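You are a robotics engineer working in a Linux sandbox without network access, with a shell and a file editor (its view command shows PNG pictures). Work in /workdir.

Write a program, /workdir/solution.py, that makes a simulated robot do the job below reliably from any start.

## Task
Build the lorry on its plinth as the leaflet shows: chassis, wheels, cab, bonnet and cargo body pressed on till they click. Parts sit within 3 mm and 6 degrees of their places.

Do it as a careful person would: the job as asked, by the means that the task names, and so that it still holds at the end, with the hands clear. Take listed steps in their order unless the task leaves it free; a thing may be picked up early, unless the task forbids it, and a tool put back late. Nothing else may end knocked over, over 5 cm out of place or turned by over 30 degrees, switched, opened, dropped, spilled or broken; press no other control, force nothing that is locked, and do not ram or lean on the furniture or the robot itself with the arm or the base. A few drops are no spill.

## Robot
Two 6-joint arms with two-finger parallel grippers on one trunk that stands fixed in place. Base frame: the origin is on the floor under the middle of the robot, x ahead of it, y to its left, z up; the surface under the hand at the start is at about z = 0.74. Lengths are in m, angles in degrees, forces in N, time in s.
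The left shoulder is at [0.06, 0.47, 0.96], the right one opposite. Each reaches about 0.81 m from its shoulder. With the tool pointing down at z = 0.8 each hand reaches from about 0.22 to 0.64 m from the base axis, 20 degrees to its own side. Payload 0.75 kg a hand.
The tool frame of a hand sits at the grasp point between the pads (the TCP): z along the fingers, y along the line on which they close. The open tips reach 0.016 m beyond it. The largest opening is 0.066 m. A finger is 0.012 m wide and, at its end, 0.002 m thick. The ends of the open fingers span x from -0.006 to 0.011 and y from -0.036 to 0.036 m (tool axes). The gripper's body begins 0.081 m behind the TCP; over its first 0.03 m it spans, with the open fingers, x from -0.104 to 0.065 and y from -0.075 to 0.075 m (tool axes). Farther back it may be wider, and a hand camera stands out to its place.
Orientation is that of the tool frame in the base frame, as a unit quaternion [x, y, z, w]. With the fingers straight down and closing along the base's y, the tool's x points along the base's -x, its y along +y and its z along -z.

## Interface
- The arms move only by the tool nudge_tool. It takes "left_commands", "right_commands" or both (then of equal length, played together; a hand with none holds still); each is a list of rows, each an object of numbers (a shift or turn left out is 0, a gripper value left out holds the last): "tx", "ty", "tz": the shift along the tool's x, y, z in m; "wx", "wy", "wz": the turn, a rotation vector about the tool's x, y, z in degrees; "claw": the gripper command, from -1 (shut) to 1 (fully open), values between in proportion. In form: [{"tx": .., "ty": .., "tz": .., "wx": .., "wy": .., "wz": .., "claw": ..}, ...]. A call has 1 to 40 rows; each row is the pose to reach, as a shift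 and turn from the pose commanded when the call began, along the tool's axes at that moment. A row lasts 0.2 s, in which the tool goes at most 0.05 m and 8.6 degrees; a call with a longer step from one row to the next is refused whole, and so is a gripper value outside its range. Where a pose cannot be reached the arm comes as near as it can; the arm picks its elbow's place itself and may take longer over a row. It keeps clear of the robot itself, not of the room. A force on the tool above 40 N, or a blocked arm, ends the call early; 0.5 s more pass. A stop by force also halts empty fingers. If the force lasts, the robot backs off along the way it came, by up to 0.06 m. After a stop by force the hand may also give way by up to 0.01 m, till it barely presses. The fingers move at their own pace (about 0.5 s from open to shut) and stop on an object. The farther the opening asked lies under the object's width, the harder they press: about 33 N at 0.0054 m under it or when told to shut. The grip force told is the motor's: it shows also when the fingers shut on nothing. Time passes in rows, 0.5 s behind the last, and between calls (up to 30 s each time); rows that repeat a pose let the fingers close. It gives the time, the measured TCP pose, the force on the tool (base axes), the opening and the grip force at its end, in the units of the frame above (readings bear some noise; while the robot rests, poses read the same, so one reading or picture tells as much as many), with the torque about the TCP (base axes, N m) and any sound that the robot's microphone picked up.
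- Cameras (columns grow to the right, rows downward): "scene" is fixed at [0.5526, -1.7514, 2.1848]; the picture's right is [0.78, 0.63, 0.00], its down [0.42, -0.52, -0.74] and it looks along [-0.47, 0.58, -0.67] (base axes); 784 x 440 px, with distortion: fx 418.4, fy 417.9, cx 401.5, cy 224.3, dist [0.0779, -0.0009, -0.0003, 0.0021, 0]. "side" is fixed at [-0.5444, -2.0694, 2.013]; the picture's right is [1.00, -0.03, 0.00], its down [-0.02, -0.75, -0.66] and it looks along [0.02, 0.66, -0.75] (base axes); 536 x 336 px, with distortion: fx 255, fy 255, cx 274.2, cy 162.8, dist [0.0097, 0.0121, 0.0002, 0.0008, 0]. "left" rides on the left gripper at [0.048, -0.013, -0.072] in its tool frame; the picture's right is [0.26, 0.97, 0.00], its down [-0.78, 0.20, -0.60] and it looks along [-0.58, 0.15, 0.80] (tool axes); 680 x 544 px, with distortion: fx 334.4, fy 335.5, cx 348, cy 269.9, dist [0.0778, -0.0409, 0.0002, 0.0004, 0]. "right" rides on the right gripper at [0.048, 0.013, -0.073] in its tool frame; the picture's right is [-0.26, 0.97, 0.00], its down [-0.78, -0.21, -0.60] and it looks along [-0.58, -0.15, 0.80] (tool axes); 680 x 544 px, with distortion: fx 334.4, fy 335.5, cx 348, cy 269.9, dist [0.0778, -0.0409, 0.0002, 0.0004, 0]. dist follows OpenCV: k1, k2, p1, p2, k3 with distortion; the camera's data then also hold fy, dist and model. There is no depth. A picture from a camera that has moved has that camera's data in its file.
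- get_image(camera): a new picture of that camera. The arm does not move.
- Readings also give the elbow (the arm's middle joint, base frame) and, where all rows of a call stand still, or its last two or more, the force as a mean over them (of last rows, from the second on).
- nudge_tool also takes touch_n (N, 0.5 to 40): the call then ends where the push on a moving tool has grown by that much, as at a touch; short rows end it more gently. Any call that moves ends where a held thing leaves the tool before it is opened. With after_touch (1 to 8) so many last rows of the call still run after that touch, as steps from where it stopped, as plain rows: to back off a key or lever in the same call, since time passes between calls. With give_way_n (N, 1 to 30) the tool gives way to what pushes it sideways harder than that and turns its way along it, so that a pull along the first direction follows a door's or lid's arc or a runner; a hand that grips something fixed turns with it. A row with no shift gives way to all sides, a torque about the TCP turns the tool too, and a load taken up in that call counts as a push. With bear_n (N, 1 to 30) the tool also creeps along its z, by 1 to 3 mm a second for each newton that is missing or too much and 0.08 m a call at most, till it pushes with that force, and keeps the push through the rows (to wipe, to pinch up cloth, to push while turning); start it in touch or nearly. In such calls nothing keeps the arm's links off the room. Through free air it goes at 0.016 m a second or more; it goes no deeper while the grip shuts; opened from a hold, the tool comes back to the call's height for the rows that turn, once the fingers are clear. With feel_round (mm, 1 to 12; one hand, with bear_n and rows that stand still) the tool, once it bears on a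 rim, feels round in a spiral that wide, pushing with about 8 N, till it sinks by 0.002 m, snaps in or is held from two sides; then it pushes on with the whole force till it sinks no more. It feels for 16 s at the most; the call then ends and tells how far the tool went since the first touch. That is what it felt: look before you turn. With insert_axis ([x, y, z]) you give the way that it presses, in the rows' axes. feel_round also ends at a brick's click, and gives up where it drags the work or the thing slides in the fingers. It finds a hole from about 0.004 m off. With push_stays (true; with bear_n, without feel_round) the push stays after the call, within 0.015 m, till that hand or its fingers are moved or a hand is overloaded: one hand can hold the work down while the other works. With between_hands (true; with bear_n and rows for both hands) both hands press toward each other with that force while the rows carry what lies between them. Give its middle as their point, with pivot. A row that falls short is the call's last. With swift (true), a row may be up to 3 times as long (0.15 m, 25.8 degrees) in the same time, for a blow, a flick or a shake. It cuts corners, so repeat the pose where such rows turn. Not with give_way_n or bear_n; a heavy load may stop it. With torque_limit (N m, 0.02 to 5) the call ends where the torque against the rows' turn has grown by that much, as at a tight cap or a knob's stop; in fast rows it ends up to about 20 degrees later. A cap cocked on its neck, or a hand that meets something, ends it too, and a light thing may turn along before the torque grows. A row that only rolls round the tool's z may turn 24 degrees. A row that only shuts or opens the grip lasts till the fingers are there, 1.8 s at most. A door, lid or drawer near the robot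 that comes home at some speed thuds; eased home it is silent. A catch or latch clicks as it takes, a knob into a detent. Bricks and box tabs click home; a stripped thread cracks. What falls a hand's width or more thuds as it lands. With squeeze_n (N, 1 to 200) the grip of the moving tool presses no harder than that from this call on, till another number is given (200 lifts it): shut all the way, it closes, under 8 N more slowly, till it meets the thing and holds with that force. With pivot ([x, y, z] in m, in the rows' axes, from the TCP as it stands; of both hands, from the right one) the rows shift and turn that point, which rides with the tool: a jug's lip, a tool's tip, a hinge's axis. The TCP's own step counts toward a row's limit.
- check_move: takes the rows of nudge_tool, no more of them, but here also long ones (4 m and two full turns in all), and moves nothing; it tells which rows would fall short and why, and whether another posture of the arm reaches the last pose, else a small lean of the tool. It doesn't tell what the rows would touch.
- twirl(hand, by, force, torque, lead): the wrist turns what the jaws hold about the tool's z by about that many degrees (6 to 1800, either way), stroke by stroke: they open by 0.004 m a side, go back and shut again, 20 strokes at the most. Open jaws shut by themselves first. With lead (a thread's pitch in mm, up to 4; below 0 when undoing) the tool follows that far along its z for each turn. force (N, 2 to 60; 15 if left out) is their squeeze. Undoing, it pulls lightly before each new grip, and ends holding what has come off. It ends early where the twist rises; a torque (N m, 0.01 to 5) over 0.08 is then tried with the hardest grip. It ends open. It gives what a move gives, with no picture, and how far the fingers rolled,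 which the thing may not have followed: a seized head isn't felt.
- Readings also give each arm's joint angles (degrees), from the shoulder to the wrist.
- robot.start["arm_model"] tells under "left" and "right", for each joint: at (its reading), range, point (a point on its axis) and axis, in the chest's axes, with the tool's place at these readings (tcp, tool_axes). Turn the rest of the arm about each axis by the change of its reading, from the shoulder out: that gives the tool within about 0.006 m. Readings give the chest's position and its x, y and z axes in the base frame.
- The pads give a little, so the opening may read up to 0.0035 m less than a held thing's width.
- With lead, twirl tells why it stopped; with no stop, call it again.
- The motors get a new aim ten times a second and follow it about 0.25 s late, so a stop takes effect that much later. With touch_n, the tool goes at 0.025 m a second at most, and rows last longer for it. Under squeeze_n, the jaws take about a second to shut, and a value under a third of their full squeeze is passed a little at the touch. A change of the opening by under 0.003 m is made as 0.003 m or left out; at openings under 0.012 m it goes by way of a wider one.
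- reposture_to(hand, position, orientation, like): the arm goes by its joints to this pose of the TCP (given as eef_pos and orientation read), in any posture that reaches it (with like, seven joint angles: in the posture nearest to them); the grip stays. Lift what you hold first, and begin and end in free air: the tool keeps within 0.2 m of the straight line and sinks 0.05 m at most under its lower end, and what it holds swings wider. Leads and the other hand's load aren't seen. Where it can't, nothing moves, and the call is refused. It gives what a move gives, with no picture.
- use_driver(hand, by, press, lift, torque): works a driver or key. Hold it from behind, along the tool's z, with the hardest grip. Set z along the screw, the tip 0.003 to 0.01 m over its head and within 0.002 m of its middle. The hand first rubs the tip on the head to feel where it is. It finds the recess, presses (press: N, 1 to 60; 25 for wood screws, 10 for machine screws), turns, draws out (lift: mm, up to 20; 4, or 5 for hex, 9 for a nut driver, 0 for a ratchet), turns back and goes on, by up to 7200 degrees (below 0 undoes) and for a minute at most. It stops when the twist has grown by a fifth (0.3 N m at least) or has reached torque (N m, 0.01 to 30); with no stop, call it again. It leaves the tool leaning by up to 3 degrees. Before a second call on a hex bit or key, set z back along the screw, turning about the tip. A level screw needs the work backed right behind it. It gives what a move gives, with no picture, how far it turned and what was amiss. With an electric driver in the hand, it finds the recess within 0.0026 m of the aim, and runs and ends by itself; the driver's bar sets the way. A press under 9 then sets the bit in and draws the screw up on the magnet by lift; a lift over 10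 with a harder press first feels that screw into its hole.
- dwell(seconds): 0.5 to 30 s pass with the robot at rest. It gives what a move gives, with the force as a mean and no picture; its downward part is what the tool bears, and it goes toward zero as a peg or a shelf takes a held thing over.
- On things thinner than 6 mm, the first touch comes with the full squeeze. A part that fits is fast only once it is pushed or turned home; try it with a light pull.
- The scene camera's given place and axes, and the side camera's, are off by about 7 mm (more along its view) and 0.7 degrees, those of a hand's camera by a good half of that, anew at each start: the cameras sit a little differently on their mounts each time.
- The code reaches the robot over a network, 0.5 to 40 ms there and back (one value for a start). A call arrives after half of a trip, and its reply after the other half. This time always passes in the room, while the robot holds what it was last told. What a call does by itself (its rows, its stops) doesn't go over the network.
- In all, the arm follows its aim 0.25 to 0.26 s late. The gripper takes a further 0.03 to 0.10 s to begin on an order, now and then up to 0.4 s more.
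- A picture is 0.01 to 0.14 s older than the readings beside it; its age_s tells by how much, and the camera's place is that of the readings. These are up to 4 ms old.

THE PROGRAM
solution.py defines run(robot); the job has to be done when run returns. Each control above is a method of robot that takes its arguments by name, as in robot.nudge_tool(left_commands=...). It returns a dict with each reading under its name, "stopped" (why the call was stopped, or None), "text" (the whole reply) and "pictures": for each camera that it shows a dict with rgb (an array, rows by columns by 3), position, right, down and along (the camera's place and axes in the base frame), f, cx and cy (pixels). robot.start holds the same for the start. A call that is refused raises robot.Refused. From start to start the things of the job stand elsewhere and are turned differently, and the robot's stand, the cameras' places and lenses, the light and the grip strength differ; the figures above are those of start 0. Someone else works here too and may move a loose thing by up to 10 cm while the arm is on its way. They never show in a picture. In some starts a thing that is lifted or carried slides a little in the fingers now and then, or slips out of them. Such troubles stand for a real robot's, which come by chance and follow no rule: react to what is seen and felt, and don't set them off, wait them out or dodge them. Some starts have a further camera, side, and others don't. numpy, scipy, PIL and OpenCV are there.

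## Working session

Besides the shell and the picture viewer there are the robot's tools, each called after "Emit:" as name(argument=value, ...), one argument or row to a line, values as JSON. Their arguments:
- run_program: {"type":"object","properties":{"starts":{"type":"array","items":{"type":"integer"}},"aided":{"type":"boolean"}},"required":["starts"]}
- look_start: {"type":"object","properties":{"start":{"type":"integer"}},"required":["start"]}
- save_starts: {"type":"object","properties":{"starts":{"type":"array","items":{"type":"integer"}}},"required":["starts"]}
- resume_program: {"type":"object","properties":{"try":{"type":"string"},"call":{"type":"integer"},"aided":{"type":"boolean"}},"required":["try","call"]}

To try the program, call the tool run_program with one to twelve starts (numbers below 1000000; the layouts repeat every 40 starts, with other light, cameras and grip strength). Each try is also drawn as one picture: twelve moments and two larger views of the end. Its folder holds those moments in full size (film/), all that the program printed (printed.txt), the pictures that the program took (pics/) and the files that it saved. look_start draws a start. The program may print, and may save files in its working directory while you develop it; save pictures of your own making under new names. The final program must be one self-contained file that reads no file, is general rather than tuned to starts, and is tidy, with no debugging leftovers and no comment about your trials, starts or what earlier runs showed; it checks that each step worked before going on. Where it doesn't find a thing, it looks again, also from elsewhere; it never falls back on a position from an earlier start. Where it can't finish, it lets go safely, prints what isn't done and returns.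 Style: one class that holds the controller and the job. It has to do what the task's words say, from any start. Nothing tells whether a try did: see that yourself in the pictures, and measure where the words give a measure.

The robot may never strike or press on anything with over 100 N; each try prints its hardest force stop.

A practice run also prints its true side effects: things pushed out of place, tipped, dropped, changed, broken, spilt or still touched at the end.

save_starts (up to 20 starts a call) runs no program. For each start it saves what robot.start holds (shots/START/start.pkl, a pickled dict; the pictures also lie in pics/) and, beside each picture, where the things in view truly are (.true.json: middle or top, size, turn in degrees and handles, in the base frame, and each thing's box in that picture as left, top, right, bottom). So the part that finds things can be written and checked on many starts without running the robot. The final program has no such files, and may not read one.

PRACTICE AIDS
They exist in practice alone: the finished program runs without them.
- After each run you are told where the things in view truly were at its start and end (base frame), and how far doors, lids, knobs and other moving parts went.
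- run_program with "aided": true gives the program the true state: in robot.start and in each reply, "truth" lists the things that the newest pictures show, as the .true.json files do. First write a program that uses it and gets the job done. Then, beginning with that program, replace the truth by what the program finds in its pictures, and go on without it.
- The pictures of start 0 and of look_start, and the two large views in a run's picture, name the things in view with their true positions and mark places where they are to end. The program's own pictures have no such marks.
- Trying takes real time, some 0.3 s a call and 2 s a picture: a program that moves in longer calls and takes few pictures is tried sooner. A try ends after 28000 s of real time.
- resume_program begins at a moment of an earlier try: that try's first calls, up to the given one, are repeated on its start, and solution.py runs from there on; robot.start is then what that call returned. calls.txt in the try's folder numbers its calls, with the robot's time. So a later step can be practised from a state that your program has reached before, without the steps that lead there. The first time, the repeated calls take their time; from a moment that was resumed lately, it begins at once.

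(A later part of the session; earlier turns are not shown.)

```bash
cd /workdir && sed -n 272,308p src/i_job.py; cat src/g_move.py
```

```text
    def set_down(self, arm, stop):
        body = arm.held

        def target(level):
            return pose(Z * level) @ stop @ inverse(body.T)

        self.travel(arm, self.joints(arm, target(0.015)))
        self.inspect([arm])
        self.check_grip(arm, [target(0)])
        self.settle(arm, target(0.004), 0.0015)
        self.creep(arm, target(0), apply(body.T, centre(body.form)), -Z, 0)
        self.let_go([arm], None)
        body.sure = body.score > 0.4

    def set_aside(self, arm):
        """Puts the held part on the table, as nearly on one of its sides as the present grasp allows."""
        body, form = arm.held, arm.held.form
        turns = self.pokes @ body.T[:3, :3]
        ups = np.array([R[2] @ twin[:3, :3] for R, _ in form.rests for twin in form.grasps.twins])
        heights = -(turns[:, 2] @ (np.vstack(form.corners) - centre(form)).T).min(1)
        stops = np.array([pose(spot + np.outer(heights, Z), turns) @ pose(-centre(form)) for spot in self.free_spots(body)])
        costs = self.awkwardness(arm, stops @ inverse(body.T), Z * LIFT) - 60 * (turns[:, 2] @ ups.T).max(1) - turns[:, 2, 2]
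        stops = stops.reshape(-1, 4, 4)[np.argsort(costs.ravel())[:min(np.isfinite(costs).sum(), 400)]]
        gaps = [self.room(arm, self.joints(arm, stops @ inverse(body.T) @ pose(-Z * back)), opening_for(arm.grip, 0.002),
                          self.obstacles([body])) for back in (0, 0.02, HOVER)]
        clear = np.flatnonzero(np.min(gaps, 0) > 0.001)
        if not len(clear):
            raise RuntimeError('no place to put the ' + body.kind)
        self.set_down(arm, stops[clear[0]])

    # ------------------------------------------------------------ the job

    def lower(self, index, arm, twin):
        """Takes the held part down onto its pegs or into its slot; returns the arms that watch it."""
        body, depth = arm.held, STEPS[index][3] / 1000
        slack = 0.002 * (index in CLICKS)


    # ------------------------------------------------------------ moving

    def play(self, tracks):
        """Sends (arm, commanded poses) tracks in step; tells whether they ran to their end."""
        length = max(len(poses) for _, poses in tracks)
        for begin in range(0, length, 40):
            rows, ends = {}, []
            for arm, poses in tracks:
                poses = [poses[min(k, len(poses) - 1)] for k in range(begin, min(begin + 40, length))]
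                shifts = [gap(arm.command, T) * ([1] * 3 + [180 / np.pi] * 3) for T in poses]
                rows[arm.name + '_commands'] = [
                    dict(zip(('tx', 'ty', 'tz', 'wx', 'wy', 'wz'), map(float, v)), claw=arm.claw) for v in shifts]
                ends.append(poses[-1])
            self.read(self.robot.nudge_tool(**rows))
            text, stopped = self.reply['text'], self.reply['stopped']
            for (arm, _), end in zip(tracks, ends):
                arm.command = arm.reading if stopped else end
                arm.adrift |= bool(stopped) or 'out of reach' in text
            if stopped:
                return False
        return True

    def drive(self, tracks):
        """Plays tracks that have to run to their end."""
        if not self.play([(arm, self.bridged(arm.command, poses)) for arm, poses in tracks]):
            raise RuntimeError(self.reply['stopped'])

    def lead(self, arm, q, drift):
        """How far the command has to lead soft joints that drift up (1), down (-1) or not at all."""
        sag = np.array([[[0, 0.85, 0.2, 0.2, 0.2, 0]], [[0, 0.3, 0.2, 0.2, 0.2, 0]]]) * gravity_load(arm.side, q)
        falling, rising = arm.lag[:, None] - sag
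        return (rising + falling) / 2 + drift * (rising - falling) / 2

    def track(self, arm, waypoints, pace, force=np.zeros(3)):
        """Commanded poses that take the readings through the waypoints, and the joints' drift at the end."""
        path = [arm.q]
        for q in waypoints:
            tools = forward(arm.side, np.linspace(path[-1], q, 9)).tool
            strides = np.linalg.norm(np.reshape([gap(A, B) for A, B in zip(tools, tools[1:])], (-1, 2, 3)), axis=2)
            path += list(np.linspace(path[-1], q, int(8 * (strides / [0.032, 0.11]).max() / pace) + 2)[1:])
        drifts = [np.zeros(6)]
        for change in np.diff(path, axis=0):
            drifts.append(np.clip(drifts[-1] + change / 0.1, -1, 1))
        path, drifts = np.array(path[1:] + path[-1:] * 2), np.array(drifts[1:] + drifts[-1:] + drifts[:1])
        commands = path + self.lead(arm, path, drifts) + give(arm.side, path, force, TIP_CORNERS.mean(0))
        return forward(arm.side, commands).tool, drifts[-2]

    @staticmethod
    def bridged(start, poses):
        """The poses, with others in between wherever a row would be too long."""
        rows = [start]
        for T in poses:
            last, v = rows[-1], gap(rows[-1], T)
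            count = int(max(np.linalg.norm(v[:3]) / 0.048, np.linalg.norm(v[3:]) / 0.145)) + 1
            rows += [last @ step(v * k / count) for k in range(1, count + 1)]
        return rows[1:]

    def follow(self, arm, waypoints, pace=1.0, learn=True):
        poses, drift = self.track(arm, waypoints, pace)
        self.drive([(arm, poses)])
        if learn:
            arm.lag += 0.3 * np.clip(waypoints[-1] - arm.q, -0.4, 0.4) * np.array([drift == -1, drift == 1])

    def line(self, arm, T):
        """Waypoints of the straight way to T, as far as the arm reaches."""
        start = self.tool(arm)
        v = gap(start, T)
        count = int(np.linalg.norm(v[:3]) / 0.012) + 1
        q = self.joints(arm, np.array([start @ step(v * k / count) for k in range(1, count + 1)]))
        return list(q[np.cumprod(joint_room(q) > -4) > 0]) or [arm.q]

    def settle(self, arm, T, within=0.0007):
        """Goes straight to a pose nearby, and corrects until the readings agree."""
        for _ in range(4):
            error = gap(self.tool(arm), T)
            if np.linalg.norm(error[:3]) < within and np.linalg.norm(error[3:]) < within * 12:
                return
            self.follow(arm, self.line(arm, T), 0.4)

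    def open_to(self, arm, width):
        arm.claw = float(np.clip(2 * width / FULL_OPENING - 1, -1, 1))
        self.drive([(arm, [arm.command] * 2)])

    def park(self, arm):
        """Takes an arm out of the way; there, an absolute move makes its commanded pose known again."""
        if arm.command is not None and np.abs(arm.q - PARK).max() > 4:
            self.travel(arm, PARK)
        if arm.adrift:
            arm.command, arm.adrift = forward(arm.side, PARK).tool, False
            self.read(self.robot.reposture_to(
                hand=arm.name, position=arm.command[:3, 3].tolist(), like=np.insert(PARK, 2, 0).tolist(),
                orientation=Rotation.from_matrix(arm.command[:3, :3]).as_quat().tolist()))

    def exert(self, arm, T, force, point):
        """Pushes with a point of the tool, so that the tool keeps the pose T for all that its joints give."""
        q = self.joints(arm, T)[None]
        bend = give(arm.side, q, force, point)
        command = forward(arm.side, q + bend + self.lead(arm, q, np.clip(bend / 0.2, -1, 1))).tool[0]
        self.drive([(arm, [arm.command @ step(gap(arm.command, command) / 2), command, command])])

    def push(self, arm, way, point, forces):
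        """Pushes along a way, harder and harder, till it clicks or gives way; level pushes slant down, never up."""
        start, extra, sounds = self.tool(arm), np.zeros(3), self.snaps + self.pops
        slanted = way - Z * 0.25 * (1 + way[2])
        for force in forces:
            shift = self.tool(arm)[:3, 3] - start[:3, 3]
            if self.snaps + self.pops > sounds or np.linalg.norm(shift) > 0.008:
                break
            self.exert(arm, pose(way * (shift @ way)) @ start, slanted * force + extra, point)
            extra = np.clip(extra + 0.6 * np.clip(slanted * force + arm.force, -5, 5), -10, (10, 10, -10 * way[2]))

    def lean(self, arm, degrees):
        """Sets the joints' aims so far from where they would rest."""
        q = arm.q[None]
        way = gap(arm.command, forward(arm.side, q + self.lead(arm, q, 0) + degrees).tool[0])
        shares = np.linspace(0, 1, int(np.linalg.norm(way[:3]) / 0.012) + 2)[1:]
        self.drive([(arm, [arm.command @ step(way * share) for share in shares])])

    def relax(self, arm, force=np.zeros(3)):
        self.lean(arm, give(arm.side, arm.q, force, PINCH_POINT))

    def band(self, arm):
        """The middle and the half width of the leads within which an arm's joints stick."""
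        middle, edge = self.lead(arm, np.array([arm.q] * 2), np.c_[0:2])
        return middle, 0.85 * (edge - middle)

    def steer(self, arm, point, wanted, bias):
        """The plain shift of the command that makes the sticking joints move a point as wanted, and their changes."""
        rates, (middle, half) = point_rates(arm.side, arm.q, point), self.band(arm)
        lead, shift = np.clip(joints_for(arm.side, arm.command) - arm.q - middle - bias, -half, half), np.zeros(3)
        for reach in (0.002, 0.001, 0.0005, 0.0002):
            shifts = shift + reach * self.scatter
            leads = lead + shifts @ np.linalg.inv(rates)[:, :3].T
            changes = leads - (1 - CREEPING) * np.clip(leads, -half, half)
            errors = (changes @ rates.T - np.r_[wanted, 0, 0, 0]) * np.repeat([1, 0.04], 3)
            k = ((errors ** 2).sum(1) + 0.01 * (shifts ** 2).sum(1)).argmin()
            shift = shifts[k]
        return shift, changes[k]

    def creep(self, arm, T, point, way, entry):
        """Edges a point of the tool along a way to where it is at T; where it catches, from entry on, it circles."""
        heading = np.linalg.solve(point_rates(arm.side, arm.q, point), np.r_[way, 0, 0, 0])
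        self.lean(arm, self.band(arm)[1] * np.clip(heading * 0.03, -0.8, 0.8))
        across, bias, offset, mark, stuck, free = np.linalg.svd(way[None])[2][1:], 0.0, 0.0, np.inf, 0, 0.0
        for _ in range(160):
            error, q = apply(T, point) - apply(self.tool(arm), point), arm.q
            left, lead, stuck = error @ way, (arm.command - arm.reading)[:3, 3] @ way, stuck + 1
            aside, clear, inside = error - way * left, left > entry + 0.002, left < entry - 0.003
            if left < mark - 0.0007:
                offset = -aside if stuck > 9 and not clear else offset
                free = lead if left > entry or mark > 1 else min(lead, free + 0.001)
                mark, stuck = left, 0
            angle = np.sqrt(5.5 * max(stuck - 7, 0)) * (not clear)
            self.trace(left, aside, (lead - free) * 1000, -arm.force @ way, stuck)
            if left < -0.001 or left < 0.0015 and stuck > 3 or angle > 15 or stuck > 15 and (clear or not entry):
                break
            aside = aside + offset + np.array([np.cos(angle), np.sin(angle)]) @ across * angle * 0.00013
            ahead = 0.0014 if inside else 0.001 * np.clip(1.5 - np.linalg.norm(aside) / 0.001, 0.4, 1)
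            shift, changes = self.steer(arm, point, aside * (0.25 if inside else 0.5) + way * ahead, bias)
            excess = lead + shift @ way - free - (0.007 if clear or inside else 0.003) - 0.0001 * stuck
            self.drive([(arm, [pose(shift - way * max(excess, 0)) @ arm.command])])
            bias = np.clip(bias + 0.3 * (changes - arm.q + q), -0.4, 0.4)
        self.drive([(arm, [pose(way * min(free - lead, 0)) @ arm.command])])

    # ------------------------------------------------------------ keeping clear

    def limbs(self, arm, q=None):
        """An arm's fingers, hand and forearm as obstacles."""
        q = arm.q if q is None else q
        chain = forward(arm.side, q + self.misreading(arm, q))
        along = Rotation.align_vectors([chain.points[3] - chain.points[2]], [Z])[0].as_matrix()
        return self.fingers(chain.tool, arm.width) + [
            (self.forms['hand'], chain.tool), (self.forms['forearm'], pose(chain.points[2], along))]

    def obstacles(self, but=()):
        return self.furniture + [self.platform] + self.items(but)

    def hand_balls(self, width):
        """The hand as balls in the tool's axes; they grow with the distance from the fingertips."""
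        finger = self.finger_skin + Y * width / 2
        points = np.vstack([finger, finger * [1, -1, 1], self.hand_skin])
        return points, np.interp(-points[:, 2], [0.0, 0.04, 0.1], [0, 0.002, 0.006])

    def room(self, arm, q, width, items, limit=0.008, load=None):
        """The least gap between the items and an arm, with the body that it holds, at each of many readings."""
        chain = forward(arm.side, q + self.misreading(arm, q))
        points, radii = self.hand_balls(width)
        if load:
            extra = apply(load.T, load.form.points[load.form.lottery < 0.25])
            points, radii = np.vstack([points, extra]), np.r_[radii, np.zeros(len(extra))]
        forearms = pose(chain.points[:, 2], chain.axes[:, 3, :, None] * -arm.side * Z)
        return np.minimum(clearance(items, chain.tool, points, radii, limit),
                          clearance(items, forearms, np.linspace(0 * Z, FOREARM * Z, 8), 0.04, limit))

    def route(self, arm, q):
        """Waypoints of the lowest clear way to a reading, with the hand drawn back at its ends if need be; or none."""
        items, options = self.obstacles([arm.held]) + self.limbs(self.other(arm)), []
        for backs in ((0, 0), (0, 0.07), (0.07, 0), (0.07, 0.07)):
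            ends = [self.joints(arm, self.tool(arm, end) @ pose(-Z * back)) if back else end
                    for end, back in zip((arm.q, q), backs)]
            if any(back and joint_room(end) < -3 for end, back in zip(ends, backs)):
                continue
            for height in (0, 0.05, 0.1, 0.16, 0.22):
                top = self.tool(arm, np.array(ends))[:, 2, 3].max() + height
                route = [arm.q, ends[0]] + [self.raised(arm, end, top) for end in ends if height] + [ends[1], q]
                route = route[:1] + [b for a, b in zip(route, route[1:]) if a is not b]
                path = np.vstack([np.linspace(a, b, int(np.abs(b - a).max() / 1.5) + 2) for a, b in zip(route, route[1:])])
                gaps = self.room(arm, path, arm.width, items, 0.025, arm.held)
                tips = self.tool(arm, path)[:, :3, 3]
                wanted = np.minimum(*[gaps[k] - 0.002 + 0.15 * np.linalg.norm(tips - tips[k], axis=1) for k in (0, -1)])
                if gaps.min() > min(gaps[0], gaps[-1], 0.002) - 0.001:
                    options.append(((gaps - np.minimum(wanted, 0.024)).min(), route))
                    if options[-1][0] > 0:
                        break
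            if options:
                return max(options, key=lambda option: option[0])[1][1:]
        return []

    def travel(self, arm, q):
        """Goes a clear way to a reading; if there is none, by way of the parking place or with the other arm parked."""
        route = self.route(arm, q)
        if not route:
            mover = self.other(arm) if q is PARK else arm
            self.follow(mover, self.route(mover, PARK) or self.fail('no clear way'))
        self.follow(arm, route or self.route(arm, q) or self.fail('no clear way'))

    def raised(self, arm, q, level):
        """A reading with the tool above where it is at q: straight up as far as it reaches, then from the shoulder."""
        T = self.tool(arm, q)
        for share in (1, 0.7, 0.4, 0):
            higher = self.joints(arm, pose(Z * share * (level - T[2, 3])) @ T)
            if joint_room(higher) > -3 and np.abs(higher - q).max() < 50:
                break
        reach = np.hypot(T[0, 3] - 0.06, T[1, 3] - 0.47 * arm.side)
        return higher - np.eye(6)[1] * np.degrees((1 - share) * (level - T[2, 3]) / reach)

    def face(self, arm, target, sights, turned=0.0, avoid=()):
        """Makes the camera look at a point, by the cheapest sight that the arm can take; tells whether it could."""
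        lens, tools, costs = arm.mount @ pose(rotation=turn(X, 16)), [], []
        for direction, distance, cost in sights:
            rolls = Rotation.align_vectors([direction], [Z])[0].as_matrix() @ about(Z, np.arange(0, 360, 15))
            tools += list(pose(target - direction * distance, rolls) @ inverse(lens))
            costs += [cost] * len(rolls)
        q = self.joints(arm, np.array(tools))
        costs = costs + 0.7 * np.abs(q[:, 3]) + 0.5 * np.abs(q[:, 5] - turned) + 1e4 * (joint_room(q) < 4)
        items = self.obstacles([arm.held]) + self.limbs(self.other(arm)) + list(avoid)
        for some in np.array_split(np.argsort(costs)[:(costs < 1e4).sum()], 20):
            clear = some[self.room(arm, q[some], arm.width, items, 0.03, arm.held) > 0.029] if len(some) else some
            route = self.route(arm, q[clear[0]]) if len(clear) else []
            if route:
                self.follow(arm, route)
                return True
        return False

    def watch(self, holder, carrier, T):
        """Brings the free hand to where it sees a part go onto its carrier at T; returns the arms that see it."""
        arm, body, spot = self.other(holder), holder.held, (T @ holder.held.T)[:3, 3]
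        marks = [apply(self.where(thing), thing.form.points) for thing in (body, carrier)]
        marks = [points[np.argsort(np.linalg.norm(points - spot, axis=1) * self.random.random(len(points)))[:120]]
                 for points in marks]
        items, own = self.items() + self.limbs(holder), unit(spot - (T @ holder.mount)[:3, 3])
        directions = [turn(Z, heading) @ turn(Y, dip) @ X for heading in range(0, 360, 20) for dip in (22, 36, 50)]
        merits = []
        for direction in directions:
            eye = spot - direction * 0.2
            shown = [(cast(items, eye, unit(points - eye)).t > np.linalg.norm(points - eye, axis=1) - 0.001).mean()
                     for points in marks]
            merits.append(np.sqrt(np.prod(np.add(shown, 0.01))) * (0.3 + np.linalg.norm(np.cross(direction, own))))
        sights = [(direction, distance, 300 * (1 - merit / max(merits)) + 900 * distance)
                  for direction, merit in zip(directions, merits) for distance in (0.17, 0.21, 0.26, 0.32)]
        ahead = [limb for back in (0, HOVER) for limb in self.limbs(holder, self.joints(holder, T @ pose(-Z * back)))]
        self.open_freely(arm, FULL_OPENING)
        return [holder, arm] if self.face(arm, spot, sights, avoid=ahead) else [holder]

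    def back_off(self, arm):
        """Draws the hand back along its fingers or upward, whichever is clearer."""
        T, items = self.tool(arm), self.obstacles([arm.held])
        ways = [self.line(arm, pose(way * HOVER) @ T) for way in (-T[:3, 2], unit(Z - T[:3, 2]), Z)]
        gaps = [self.room(arm, np.array(way), arm.width, items, 0.002, arm.held).min() + 1e-4 * len(way) for way in ways]
        self.follow(arm, ways[int(np.argmax(gaps))], 0.3, learn=False)

    def open_freely(self, arm, width):
        """Opens or shuts an empty hand, drawing it back first where the fingers lack room."""
        for _ in range(2):
            if self.room(arm, arm.q[None], width, self.obstacles())[0] < 0.005:
                self.back_off(arm)
        self.open_to(arm, width)
```

```bash
cd /workdir && cat src/e_state.py
```

```text
# ---------------------------------------------------------------- the controller and the job

# How far an arm may be off: its joints' zeros, their sag, its camera's seat, and its joints in the present posture.
CALIBRATION = np.radians([1.5, 1, 1, 2.5, 2, 2.5] + [0.01, 0.5, 0.5, 0.3, 0.3, 0.01] + [0.17] * 3 + [0.4] * 3 + [0.12] * 6)
VIEW_NOISE = np.array([0.0003] * 3 + [0.001] * 3)
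# How a part slips in the fingers, a slab slides and a part tumbles: millimetres and degrees.
SLIP, SLIDE, TUMBLE = np.array([[[4, 0.4, 4], [2, 16, 2]], [[10, 10, 0.1], [0.02, 0.02, 3]], [[3, 3, 3], [8, 8, 8]]])
GOOD_FIT = 0.45
WIDE_FIT = ((20, (10, 6, 4)), (9, (3, 2)), (4, (1.4, 1)))
WIDEST_FIT = ((32, (18, 12, 8)),) + WIDE_FIT
FINE_FIT = ((10, (5, 3, 2)), (4, (1.4, 1)))
# Views of the left mat, mirrored for the right one: offset, direction, distance and the wrist's spin.
MAT_VIEWS = [((0, 0, 0), (0.4, 0, -1), 0.44, 0), ((0, 0, 0), (0.3, -0.4, -1), 0.38, 100), ((0, 0.02, 0), (0.35, 0.2, -1), 0.38, -100),
             ((0.07, 0.05, 0), (0.35, 0, -1), 0.29, 0), ((-0.07, 0.04, 0), (-0.1, 0, -1), 0.29, 0),
             ((0, -0.23, 0), (0.35, -0.55, -1), 0.38, 40)]
LARGE = 0.09
# Rounds of a search by colours: how many points of a part count, how many poses are kept and how far they are varied.
SIFTINGS = [(30, 120, 0.12), (60, 60, 0.06), (60, 30, 0.03), (150, 16, 0.015), (150, 12, 0.008)]
HOVER, LIFT, PICK_PLAY, DROP_PLAY = 0.045, 0.03, 0.005, 0.0
REGRASP_COST, HANDOVER_COST, EASY_MEETING, AWKWARD = 7, 3, 4, 5
# The plinth is towed before the cab covers the chassis, no nearer than the seats allow. Before earlier steps, and then:
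# how far the left wrist may have to stretch for the tank, and how far the plinth may come forward of the mats.
LAST_TOW, NEAREST_STATION, STRETCHES, OVERHANGS = 7, 0.38, (0.675, 0.578), (0.08, 0.133)
# Pushing it back: the bumper's edge, the fingers' edge and opening, and how far it can go sideways for each metre.
BUMPER, FINGER_EDGE, PUSHING_WIDTH, SIDEWAYS = (-0.144, 0, 0.0228), np.array([0.0105, 0, 0.0057]), 0.06, 0.13
# Views of one spot: direction, mirrored for the right arm, and the wrist's spin.
SPOT_VIEWS = [((0.35, 0, -1), 0), ((0.2, -0.6, -1), 100), ((-0.1, 0.45, -1), -100)]
CLICK_FORCES, BRACE_FORCES = (8, 14, 19, 24, 28, 32, 32), (8, 16, 22, 25)
# In newtons: the squeeze on a mat's edges, the drag of a mat and of the plinth, and the downward push in towing.
SQUEEZE, DRAGS, BEARING = 17, (7.5, 14), 8
PARK = np.array([0, -22, 118, 0, 80, 0.0])


class LorryBuilder:
    """Finds the parts with the hand cameras, and fits them one by one in the leaflet's order."""

    def __init__(self, robot):
        self.robot = robot
        self.forms = {kind: shape(solids) for kind, solids in kit_solids().items()}
        self.forms.update(blade=shape(finger_solids()[:1]), knuckle=shape(finger_solids()[1:], 0.1),
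                          hand=shape(hand_solids(), 9),
                          forearm=shape([box(span(45), span(45), (0, 300), 'finger')], 9))
        for name, side in (('left', 1), ('right', -1)):
            self.forms.update({name + ' mat': shape(mat_solids(side)), name + ' stands': shape(mat_solids(side)[1:], 9)})
        self.platform = shape([box((-400, 180), span(600), (600, 840), 'finger')], 9), np.eye(4)
        self.furniture = [(shape(solids, 9), pose((0.34, 0.32, TABLE))) for solids in furniture_solids()]
        self.table = self.furniture[0]
        self.finger_skin = np.vstack([skin(finger_solids()[:1], 3.5), skin(finger_solids()[1:], 10)])
        self.hand_skin = skin(hand_solids(), 14)
        self.hand_corners = (points := self.hand_balls(0.01)[0])[ConvexHull(points).vertices]
        for kind in PINCHES:
            form = self.forms[kind]
            form.aspects, form.rests, form.grasps = aspects(form), rests(form, kind in ROUND), self.grasps(kind)
        self.covariance = np.diag(np.tile(CALIBRATION, 2) ** 2)
        self.pokes = downward_turns()
        self.bodies, self.mats, self.parts, self.plinth = [], [], [], None
        self.snaps, self.pops, self.random = 0, 0, np.random.default_rng(0)
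        self.scatter = np.vstack([np.zeros(3), self.random.normal(size=(400, 3))])
        self.arms = self.left, self.right = [
            Record(name=name, side=side, slot=slot, calibration=np.zeros(24), mount=camera_mount(side), command=None,
                   lag=np.array([[-0.15, -1.5, -0.45, -0.1, -0.3, -0.2], [0.15, -0.05, 0.4, 0.1, 0.2, 0.2]]),
                   q=PARK, parent=None, claw=1.0, held=None, grip=0.0, adrift=True)
            for name, side, slot in (('left', 1, 0), ('right', -1, 24))]
        for arm in self.arms:
            tools = offering_poses()
            costs = self.awkwardness(arm, tools, 0 * Z) + 8 * (tools[:, 2, 3] - tools[0, 2, 3])
            arm.offers = tools[costs < 6], costs[costs < 6]
        self.read(robot.start)

    # ------------------------------------------------------------ what is known: arms, cameras and bodies

    def read(self, reply):
        self.reply = reply
        for sound in re.findall(r'heard:.*', reply['text']):
            self.snaps += sound.count('snap') + sound.count('click')
            self.pops += sound.count('pop')
        for arm in self.arms:
            turned = Rotation.from_quat(reply[arm.name + '_orientation']).as_matrix()
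            arm.reading = pose(reply[arm.name + '_eef_pos'], turned)
            q = fused(arm.side, arm.reading, np.delete(reply[arm.name + '_joint angles'], 2) - JOINT_ZERO)
            self.fade(arm, np.linalg.norm(q - arm.q))
            arm.q, arm.width, arm.force = q, reply[arm.name + '_gripper_width'], np.array(reply[arm.name + '_force'])

    def fade(self, arm, degrees):
        """Forgets an arm's error in its last posture as it moves away from that."""
        k, kept = arm.slot + np.arange(18, 24), np.exp(-degrees / 60)
        arm.calibration[18:] *= kept
        self.covariance[k] *= kept
        self.covariance[:, k] *= kept
        self.covariance[k, k] += (1 - kept ** 2) * CALIBRATION[18:] ** 2

    @staticmethod
    def fail(reason):
        raise RuntimeError(reason)

    def other(self, arm):
        return self.right if arm is self.left else self.left

    def misreading(self, arm, q):
        zero, sag, _, present = np.degrees(arm.calibration).reshape(4, 6)
        return zero + sag * gravity_load(arm.side, q) + present

    def tool(self, arm, q=None):
        """Where the tool truly is at a reading."""
        q = arm.q if q is None else q
        return forward(arm.side, q + self.misreading(arm, q)).tool

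    def joints(self, arm, T):
        """The reading at which the tool truly is at T."""
        q = joints_for(arm.side, T)
        return q - self.misreading(arm, q)

    def add_body(self, kind):
        body = Record(kind=kind, form=self.forms[kind], slot=len(self.covariance), parent=None, T=np.eye(4),
                      found=False, hidden=False, sure=False, fitted=False, clicked=False, refused=False,
                      score=0.0, seen=0, shunned=0.0, home=None)
        self.covariance = block_diag(self.covariance, np.eye(6))
        self.bodies.append(body)
        return body

    def doubt(self, body, millimetres, degrees):
        """Restarts a body's uncertainty, in its parent's axes."""
        k = slice(body.slot, body.slot + 6)
        self.covariance[k], self.covariance[:, k] = 0, 0
        self.covariance[k, k] = np.diag(np.r_[np.ones(3) * millimetres / 1000, np.radians(np.ones(3) * degrees)] ** 2)

    def shake(self, body, millimetres, degrees):
        """Adds to a body's uncertainty."""
        k = np.arange(6) + body.slot
        self.covariance[k, k] += np.r_[np.ones(3) * millimetres / 1000, np.radians(np.ones(3) * degrees)] ** 2

    def where(self, thing):
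        """The pose of a body, or of an arm's tool."""
        if not hasattr(thing, 'form'):
            return self.tool(thing)
        return thing.T if thing.parent is None else self.where(thing.parent) @ thing.T

    def rides(self, thing, carrier):
        return thing is not None and (thing is carrier or self.rides(thing.parent, carrier))

    def middle(self, body):
        return apply(self.where(body), centre(body.form))

    def attach(self, body, parent):
        """Lets a body ride on an arm, on another body or on nothing from now on."""
        T = self.where(body)
        body.parent, body.T = parent, np.eye(4)
        body.T = inverse(self.where(body)) @ T
        for arm in self.arms:
            arm.held = body if arm is parent else None if arm.held is body else arm.held

    def items(self, but=()):
        return [(b.form, self.where(b)) for b in self.bodies if b.found and not any(b is other for other in but)]

    def correct(self, change):
        for arm in self.arms:
            arm.calibration += change[arm.slot:arm.slot + 24]
        for body in self.bodies:
            pivot = pose(apply(body.T, centre(body.form)))
            body.T = pivot @ step(change[body.slot:body.slot + 6]) @ inverse(pivot) @ body.T

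    # ------------------------------------------------------------ looking

    def look(self, arms):
        """A view from each of the arms, once they are at rest."""
        self.read(self.robot.dwell(seconds=0.5))
        views = list(map(develop, [self.robot.get_image(camera=arm.name)['pictures'][arm.name] for arm in arms]))
        for arm, view in zip(arms, views):
            view.arm, view.q, view.opening, view.other = arm, arm.q, arm.width, self.limbs(self.other(arm))
            view.error, view.noise, view.camera = np.zeros(6), VIEW_NOISE, None
            fingers = np.median(view.tones[-100:-40, np.r_[10:60, -60:-10]], (0, 1))
            view.cast[1:] = (fingers - TONES[PAINTS.index('finger')])[1:]
        return views

    def camera(self, view):
        if view.camera is not None:
            return view.camera
        return self.tool(view.arm, view.q) @ step(view.error) @ view.arm.mount @ step(view.arm.calibration[12:18])

    def fingers(self, T, opening):
        return [(self.forms[name], T @ pose(Y * flip * opening / 2, np.diag([1, flip, 1])))
                for flip in (1, -1) for name in ('blade', 'knuckle')]

    def scene(self, view, column=0, size=0):
        """All that a view shows, in the camera's axes, and (with size) how it moves there as the state changes."""
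        arm, to_camera = view.arm, inverse(self.camera(view))
        tool = inverse(arm.mount @ step(arm.calibration[12:18]))
        items = self.fingers(tool, view.opening) + [(form, to_camera @ T) for form, T in view.other + [self.table]]
        owners = [arm, None, arm] + [None] * (len(items) - 3)
        for body in self.bodies:
            if body.found and not body.hidden:
                items.append((body.form, tool @ body.T if body.parent is arm else to_camera @ self.where(body)))
                owners.append(body)
        if not size:
            return items, owners
        on_hand = np.zeros((6, size))
        on_hand[:, arm.slot + 12:arm.slot + 18] = -np.eye(6)
        in_room = on_hand - adjoint(to_camera) @ self.arm_rates(arm, view.q, size)
        in_room[:, column:column + 6] = -adjoint(tool)
        rates = []
        for owner, (_, T) in zip(owners, items):
            rates.append(on_hand if self.rides(owner, arm) else in_room)
            while owner is not None and owner is not arm:
                own = np.zeros((6, size))
                if hasattr(owner, 'form'):
                    T = T @ inverse(owner.T)
                    own[:, owner.slot:owner.slot + 6] = adjoint(T @ pose(apply(owner.T, centre(owner.form))))
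                else:
                    own = adjoint(to_camera) @ self.arm_rates(owner, owner.q, size)
                rates[-1], owner = rates[-1] + own, owner.parent
        return items, owners, rates

    def arm_rates(self, arm, q, size):
        chain, rates = forward(arm.side, q + self.misreading(arm, q)), np.zeros((6, size))
        twists = np.c_[np.cross(chain.points, chain.axes), chain.axes].T
        rates[:, arm.slot:arm.slot + 24] = np.c_[twists, twists * gravity_load(arm.side, q), np.zeros((6, 6)), twists]
        return rates

    def balance(self, view):
        """Takes the picture's exposure and colour cast from the surfaces that should show in it."""
        uv = pixel_grid((0, 0), view.size, 16)
        paint = cast(self.scene(view)[0], np.zeros(3), sight(view, uv)).paint
        known = np.isin(paint, [PAINTS.index(name) for name in ('mat', 'slate', 'olive', 'tan')]) & usable(view, uv)
        if known.sum() > 30:
            view.cast = np.median(sample(view.tones, uv[known]) - TONES[paint[known]], 0)

    def edge_terms(self, views, reach, only):
        """For each view and thing in it: its edge points' candidates, and how they move with the state."""
        terms, first = [], len(self.covariance)
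        for k, view in enumerate(views):
            items, owners, rates = self.scene(view, first + 6 * k, first + 6 * len(views))
            chosen = [i for i, owner in enumerate(owners) if owner is not None and (only is None or self.rides(owner, only))]
            edges = outline(view, items, chosen, 3.0)
            if len(edges.uv):
                offsets, merits = edge_candidates(view, edges, reach)
                motion = edge_rates(view, edges)
                terms += [Record(owner=owners[i], offsets=offsets[m], merits=merits[m], motion=motion[m], rates=rates[i])
                          for i, m in ((i, edges.item == i) for i in chosen) if m.any()]
        return terms

    def adjust(self, views, schedule=FINE_FIT, only=None):
        """Fits the arms' calibration and all poses, or only one body's pose, to the edges in the views."""
        first = len(self.covariance)
        prior = block_diag(self.covariance, *[np.diag(view.noise ** 2) for view in views])
        moved = np.concatenate([np.zeros(first)] + [view.error for view in views])
        free = np.arange(len(prior)) if only is None else only.slot + np.arange(6)
        information = np.linalg.inv(prior[np.ix_(free, free)])
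        for reach, blurs in schedule:
            for view in views if only is None else ():
                self.balance(view)
            terms, change = self.edge_terms(views, reach, only), np.zeros(len(prior))
            for blur in np.repeat(blurs, 3):
                matrix, pull = information.copy(), -information @ moved[free]
                for term in terms:
                    aim, term.trust = assign(term.offsets, term.merits, term.motion @ (term.rates @ change), blur)
                    weights = term.trust * np.clip(term.trust.mean() * 6 - 1.2, 0.02, 1) / blur ** 2 / (1 + len(aim) / 80)
                    rates, weighted = term.rates[:, free], term.motion.T * weights
                    matrix += rates.T @ (weighted @ term.motion @ rates)
                    pull += rates.T @ (weighted @ aim)
                change[free] = np.linalg.solve(matrix, pull)
            self.correct(change)
            moved += change
            for view, error in zip(views, moved[first:].reshape(-1, 6)):
                view.error = error.copy()
        if only is None:
            self.covariance = np.linalg.inv(matrix)[:first, :first]
        for body in self.bodies if only is None else [only]:
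            trust = np.concatenate([np.zeros(0)] + [term.trust for term in terms if self.rides(term.owner, body)])
            kept = 0 if only else max(1 - len(trust) / 100, 0)
            body.seen, body.score = len(trust), kept * body.score + (1 - kept) * trust.sum() / (len(trust) + 1)

    def search(self, body, views):
        """Fits a body from other poses near its own, and keeps one that is clearly better."""
        held = any(body is arm.held for arm in self.arms)
        spread = SLIP if held else TUMBLE if body.kind in PINCHES else SLIDE
        pivot, start = pose(PINCH_POINT if held else apply(body.T, centre(body.form))), body.T
        best = 1.15 * max(body.score, 0.38 * (spread is SLIDE)) ** 2 * body.seen, start
        self.doubt(body, *spread)
        for shift, angles in self.random.normal(size=(10, 2, 3)) * spread:
            body.T = pivot @ step(np.r_[shift / 1000, np.radians(angles)]) @ inverse(pivot) @ start
            self.adjust(views, WIDE_FIT, only=body)
            best = max(best, (body.score ** 2 * body.seen, body.T), key=lambda fit: fit[0])
            if body.score > GOOD_FIT + 0.05 and best[1] is body.T:
                break
        body.T = best[1]
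        self.doubt(body, *spread / 3)

    def observe(self, arms, schedule=FINE_FIT, suspects=()):
        """Fits all to a view from each of the arms; suspects that fit badly are tried in other poses."""
        views = self.look(arms)
        for view in views:
            view.noise = VIEW_NOISE / 5
            self.fade(view.arm, 1)
        self.adjust(views, schedule)
        for body in suspects:
            if body.score < GOOD_FIT and body.seen > 40:
                self.search(body, views)
                self.adjust(views)
        for view in views:
            view.camera = self.camera(view)
        return views
```

```bash
cd /workdir && cat src/f_find.py
```

```text
    # ------------------------------------------------------------ finding things

    def match_slab(self, view, body, paint, around, radius):
        """The place near a point where a flat rectangular body covers the most of its colour in a view."""
        cell, half = 0.005, np.linalg.norm(body.form.high[:2]) + 0.005
        count, inner = 2 * int((half + radius) / cell) + 1, 2 * int(half / cell) + 1
        ground = (pixel_grid((0, 0), (count, count), 1) - count // 2) * cell + around[:2]
        points = apply(inverse(self.camera(view)), np.c_[ground, np.full(len(ground), TABLE + 0.01)])
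        uv = pixels(view, points)
        seen = sample(view.tones, uv.reshape(count, count, 2)).reshape(-1, 3)
        hit = cast(self.scene(view)[0][:4], np.zeros(3), unit(points))
        chroma = np.linalg.norm((seen - view.cast - TONES[PAINTS.index(paint)])[:, 1:], axis=1)
        votes = np.clip((0.16 - chroma) * 20, -1, 1) * (usable(view, uv) & (hit.item < 0) & (points[:, 2] > 0.05))
        best = None
        for yaw in np.arange(-12, 13, 1.5):
            local = np.abs((pixel_grid((0, 0), (inner, inner), 1) - inner // 2) * cell @ turn(Z, yaw)[:2, :2])
            beyond = (local - body.form.high[:2]).max(1)
            template = np.where(beyond < 0, 0.3 + (beyond > -0.025), -1.0 * (beyond < 0.02))
            scores = cv2.matchTemplate(np.float32(votes).reshape(count, -1), np.float32(template).reshape(inner, -1), cv2.TM_CCORR)
            _, score, _, at = cv2.minMaxLoc(scores)
            if best is None or score > best[0]:
                best = score, pose(np.r_[around[:2] + (np.array(at) - len(scores) // 2) * cell, TABLE], turn(Z, yaw))
        return best[1]

    def refit(self, views, schedule):
        """Calibrates the views' arms afresh on the mats and the plinth."""
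        cameras = [self.camera(view) for view in views]
        for view, camera in zip(views, cameras):
            k = slice(view.arm.slot, view.arm.slot + 24)
            view.arm.calibration[:], self.covariance[k], self.covariance[:, k] = 0, 0, 0
            self.covariance[k, k] = np.diag(CALIBRATION ** 2)
            view.error = gap(self.tool(view.arm, view.q), camera @ inverse(view.arm.mount))
        for body in self.bodies:
            self.doubt(body, (40, 40, 0.1), (0.02, 0.02, 5))
        self.adjust(views, schedule)

    def find_mat(self, arm):
        """Looks at an arm's mat from several sides, which also shows how far the arm's readings are off."""
        mat, views, mirror = self.add_body(arm.name + ' mat'), [], np.array([1, arm.side, 1])
        target = np.array([0.44, 0.06 + 0.28 * arm.side, TABLE])
        for offset, along, distance, turned in MAT_VIEWS:
            if not self.face(arm, target + offset * mirror, sights_along(along * mirror, distance), turned):
                raise RuntimeError('no place to look from')
            view, = self.look([arm])
            place = self.match_slab(view, mat, 'mat', target, 0.16 if not views else 0.07 if len(views) < 3 else 0.02)
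            if not views:
                mat.T, mat.found = place, True
            tool = self.tool(arm, view.q)
            view.error = gap(tool, mat.T @ inverse(place) @ tool) * (len(views) < 3)
            views.append(view)
            if len(views) <= 3:
                self.refit(views, WIDEST_FIT)
            target = mat.T[:3, 3]
            for _, T in self.furniture if arm is self.left else ():
                T[:2, 3] = target[:2]
        self.refit(views, WIDE_FIT)
        self.mats.append(mat)
        self.park(arm)
        return views

    def survey(self):
        """Finds the mats, the plinth and the parts."""
        self.bodies, self.mats, self.covariance = [], [], self.covariance[:48, :48]
        self.make_way(None)
        views = self.find_mat(self.left)
        self.mats[0].found = False
        views += self.find_mat(self.right)
        self.mats[0].found = True
        self.plinth = self.add_body('plinth')
        between = (self.mats[0].T + self.mats[1].T)[:3, 3] / 2
        self.plinth.T, self.plinth.found = self.match_slab(views[len(MAT_VIEWS) - 1], self.plinth, 'slate', between, 0.05), True
        self.refit(views, WIDEST_FIT)
        self.find_parts(views)
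        for slab in self.mats + [self.plinth]:
            slab.home, slab.sure = slab.T, True

    def ground(self, places):
        """The height of the table, mat or plinth at each of many places."""
        height = np.full(len(places), TABLE)
        for slab in self.mats + [self.plinth]:
            over = (np.abs((places[:, :2] - slab.T[:2, 3]) @ slab.T[:2, :2]) < slab.form.high[:2]).all(1)
            height[over] = TABLE + slab.form.highs[0, 2]
        return height

    def mask(self, view, body=None):
        """Notes where a view shows bare backdrop, or strikes one more body out of that."""
        rays = sight(view, pixel_grid((0, 0), view.size, 2))
        items, owners = self.scene(view)
        if body:
            view.open &= cast([item for item, owner in zip(items, owners) if owner is body], np.zeros(3), rays).item < 0
            return
        hit = cast(items + [(form, inverse(self.camera(view)) @ T) for form, T in self.furniture[1:]], np.zeros(3), rays)
        fixed = [self.table[0]] + [body.form for body in self.mats + [self.plinth]]
        view.open = np.isin(hit.item, [k for k, ((form, _), owner) in enumerate(zip(items, owners))
                                       if any(form is other for other in fixed) or getattr(owner, 'fitted', False)])
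        view.backdrop = np.maximum(plausibility(view, hit.paint, 1.7) + 0.8, -2.6)

    def guesses(self, body, looks, places, askew):
        """The likeliest ways in which a part lies at one of the places, flat or askew on top of other things."""
        form, random, count = body.form, np.random.default_rng(0), 12000 * (1 + askew)
        turns, heights = map(np.array, zip(*form.rests))
        leans = int(form.size < LARGE and not askew)

        def poses(g):
            """Rows of x, y, yaw, rest, whether it leans on a slab's edge, height and two tilts, as middles and turns."""
            rest, arm = g[:, 3].astype(int), 0.3 * form.size * g[:, 4:5]
            levels = np.array([self.ground(g[:, :2] + arm * way) for way in ((0, 1), (0, -1), (-1, 0), (1, 0))])
            tilts = (levels[::2] - levels[1::2]).T * 2 / form.size + g[:, 6:]
            turned = Rotation.from_rotvec(np.c_[tilts, np.zeros(len(g))]).as_matrix() @ about(Z, g[:, 2]) @ turns[rest]
            return np.c_[g[:, :2], levels.mean(0) + heights[rest] + np.abs(g[:, 5])], turned

        points = np.c_[places, self.ground(places) + 0.012 + 0.03 * askew]
        hints = [sample(cv2.blur(maps.max(0), (5, 5)), pixels(view, apply(inverse(camera), points))[:, None] / 2)
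                 for view, maps, camera in looks]
        odds = np.mean(hints, 0).ravel() ** 2 + 1e-4
        spread = np.r_[form.size, form.size, 110, 0, 0, askew * np.array([0.08, 1.5, 1.5])]
        g = np.c_[places[random.choice(len(places), count, p=odds / odds.sum())], random.uniform(0, 360, count),
                  random.integers(0, len(turns), count), random.integers(0, 1 + leans, count),
                  random.normal(size=(count, 3)) * askew * [0.05, 0.2, 0.2]]
        for detail, keep, jitter in SIFTINGS[:2] * askew + SIFTINGS + [(150, 5 + 3 * leans, 0)]:
            middles, turned = poses(g)
            merits = sum(support(*look, form, middles, turned, detail) for look in looks) * (1 + 0.12 * (g[:, 3] == 0))
            order = np.argsort(-merits)
            g = g[order[distinct(body.kind, form.size, middles[order], turned[order], keep)]]
            if jitter:
                g = np.vstack([g, np.c_[g[:, :4], leans - g[:, 4], g[:, 5:]]]
                              + [g + random.normal(size=g.shape) * spread * jitter for _ in range(30)])
        return [pose(middle, R) @ pose(-centre(form)) for middle, R in zip(*poses(g))]

    def rate(self, body, looks, T, askew):
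        """Fits a part from a guessed pose, and rates the result by its colours and edges."""
        body.parent, body.T, body.found, large = None, T, True, body.form.size > LARGE
        self.doubt(body, *(((6, 6, 0.1), (0.05, 0.05, 6)) if large and not askew else ((4, 4, 2 + 2 * askew), (5, 5, 8))))
        self.adjust([look[0] for look in looks], WIDE_FIT if large or askew else FINE_FIT, only=body)
        colours = sum(coverage(view, maps, body.form, inverse(camera) @ body.T) for view, maps, camera in looks) / 12
        rating = max(colours, 0) * min(body.score / 0.55, 1) + (body.score - 0.3) * body.seen
        return Record(rating=rating * (1 + 0.02 * body.T[2, 2] - 0.05 * askew), colours=colours, score=body.score,
                      seen=body.seen, T=body.T)

    def identify(self, body, views, places=None, poses=(), askew=False):
        """Finds how a part lies, at one of the places or near some poses; returns the ratings of all distinct ways."""
        form, looks = body.form, [(view, evidence(view, body.form), self.camera(view)) for view in views]
        fits = [self.rate(body, looks, T, askew) for T in poses]
        for loosely in range(1 + askew) if places is not None else ():
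            fits += [self.rate(body, looks, T, loosely) for T in self.guesses(body, looks, places, loosely)]
        if places is not None:
            best = max(fits, key=lambda fit: fit.rating).T
            middle, variants = apply(best, centre(form)), best[:3, :3] @ QUARTER_TURNS
            restful = (variants[:, 2] @ np.array([R[2] for R, _ in form.rests]).T).max(1)
            variants = variants[restful >= min(0.85, restful.max() - 0.1)]
            colours = sum(support(*look, form, np.tile(middle, (len(variants), 1)), variants) for look in looks)
            likely = [k for k in np.argsort(-colours) if colours[k] > 0.6 * colours.max() or variants[k, 2, 2] > 0.85]
            turns = np.concatenate([[best[:3, :3]], variants[likely]])
            for k in distinct(body.kind, form.size, np.zeros((len(turns), 3)), turns, 8)[1:]:
                fits.append(self.rate(body, looks, pose(middle, turns[k]) @ pose(-centre(form)), askew))
        fits.sort(key=lambda fit: -fit.rating)
        poses = np.array([fit.T @ pose(centre(form)) for fit in fits])
        body.T, body.score, body.seen = fits[0].T, fits[0].score, fits[0].seen
        self.doubt(body, (2, 2, 1.5), (3, 3, 4))
        return [fits[k] for k in distinct(body.kind, form.size, poses[:, :3, 3], poses[:, :3, :3], 4)]

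    def places(self, around, radius):
        """Points on the table near a place."""
        grid = pixel_grid(around[:2] - radius, around[:2] + radius, 0.004)
        return grid[np.abs(grid[:, 0] - self.table[1][0, 3]) < 0.195]

    def judge(self, body, fits, margin):
        """Keeps a part as found if its best fit is good, and as sure if no other comes near."""
        body.found = fits[0].score > 0.35 and fits[0].colours > 0
        body.sure = body.found and (len(fits) == 1 or fits[1].rating < margin * fits[0].rating)

    def find_parts(self, views):
        """Finds the parts of the leaflet's steps on and around the mats, the large ones first."""
        self.parts = [self.add_body(kind) for kind, *_ in STEPS]
        for view in views:
            self.mask(view)
        for index in FINDING_ORDER:
            body, side = self.parts[index], int(index in ON_RIGHT_MAT)
            mat, own = self.mats[side], [view for view in views if view.arm is self.arms[side]]
            if index in STANDS:
                place, angle = STANDS[index]
                fits = self.identify(body, own, poses=[mat.T @ pose(np.array(place) / 1000, turn(X, angle))])
            else:
                fits = self.identify(body, own, self.places(mat.T[:3, 3], 0.26))
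            self.judge(body, fits, 0.88)
            body.sure &= body.kind != 'drum' or body.T[2, 2] > 0.9
            for view in views:
                self.mask(view, body)

    def free_arm(self, spot):
        """The nearer empty hand, opened, with the other one out of its way."""
        arm = self.left if spot[1] > 0 else self.right
        arm = self.other(arm) if arm.held else arm
        self.park(self.other(arm))
        self.open_freely(arm, FULL_OPENING)
        return arm

    def look_round(self, spot, distance):
        """Views of a spot from three sides."""
        arm, views = self.free_arm(spot), []
        for along, turned in SPOT_VIEWS:
            if self.face(arm, spot, sights_along(np.array(along) * [1, arm.side, 1], distance), turned):
                views += self.observe([arm], WIDE_FIT)
                self.mask(views[-1])
        return views or self.fail('no place to look from')

    def check_ends(self, body, views):
        """Turns a drum's pose end for end unless its dark hole shows in the bottom rather than in the top."""
        arm, votes, circle = self.free_arm(self.middle(body)), 0, about(Z, np.arange(0, 360, 30)) @ X
        sights = [way for sign in (1, -1) for way in sights_along(sign * 0.9 * body.T[:3, 2] - Z, 0.15)]
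        if abs(body.T[2, 2]) < 0.8 and self.face(arm, self.middle(body), sights):
            views = views + self.observe([arm])
        for view in views:
            T = inverse(self.camera(view)) @ body.T
            for level, sign in ((0, 1), (body.form.high[2], -1)):
                points = apply(T, np.vstack([circle * 0.002, circle * 0.007]) + Z * level)
                facing, uv = sign * unit(points[0]) @ T[:3, 2], pixels(view, points)
                free = cast(self.scene(view)[0], np.zeros(3), unit(points)).t > np.linalg.norm(points, axis=1) - 0.002
                if facing > 0.25 and free.all() and usable(view, uv).all():
                    middle, rim = np.median(sample(view.tones, uv)[:, 0].reshape(2, -1), 1)
                    votes += sign * facing * (rim - middle - 0.12)
        self.note(f'ends {votes:.2f}')
        if votes < 0:
            body.T = body.T @ pose(Z * body.form.high[2], turn(X, 180))

    def locate(self, body):
        """Looks for a part where it was last, then all over the table, and makes sure of it from close by."""
        self.attach(body, None)
        last = np.r_[self.middle(body)[:2], TABLE + 0.02]
        for spot, radius in [(last, 0.14)] + [(slab.T[:3, 3], 0.28) for slab in self.mats + [self.plinth]]:
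            nearby = 0.02
            if not body.found:
                views = self.look_round(spot, 0.2 + 0.7 * radius)
                fits = self.identify(body, views, self.places(spot, radius), [body.T], True)
                self.judge(body, fits, 0)
                hint = max(fits, key=lambda fit: fit.colours)
                if not body.found and hint.colours > 1000 * body.form.size:
                    body.T, body.found, nearby = hint.T, True, 0.04
            if body.found:
                spot, body.hidden = self.middle(body), True
                try:
                    views = self.look_round(spot, 0.13 + 0.6 * body.form.size)
                finally:
                    body.hidden = False
                self.judge(body, self.identify(body, views, self.places(spot, nearby), [body.T], True), np.inf)
            if body.sure:
                return self.check_ends(body, views) if body.kind == 'drum' else None
        self.fail('the ' + body.kind + ' is nowhere to be seen')
```

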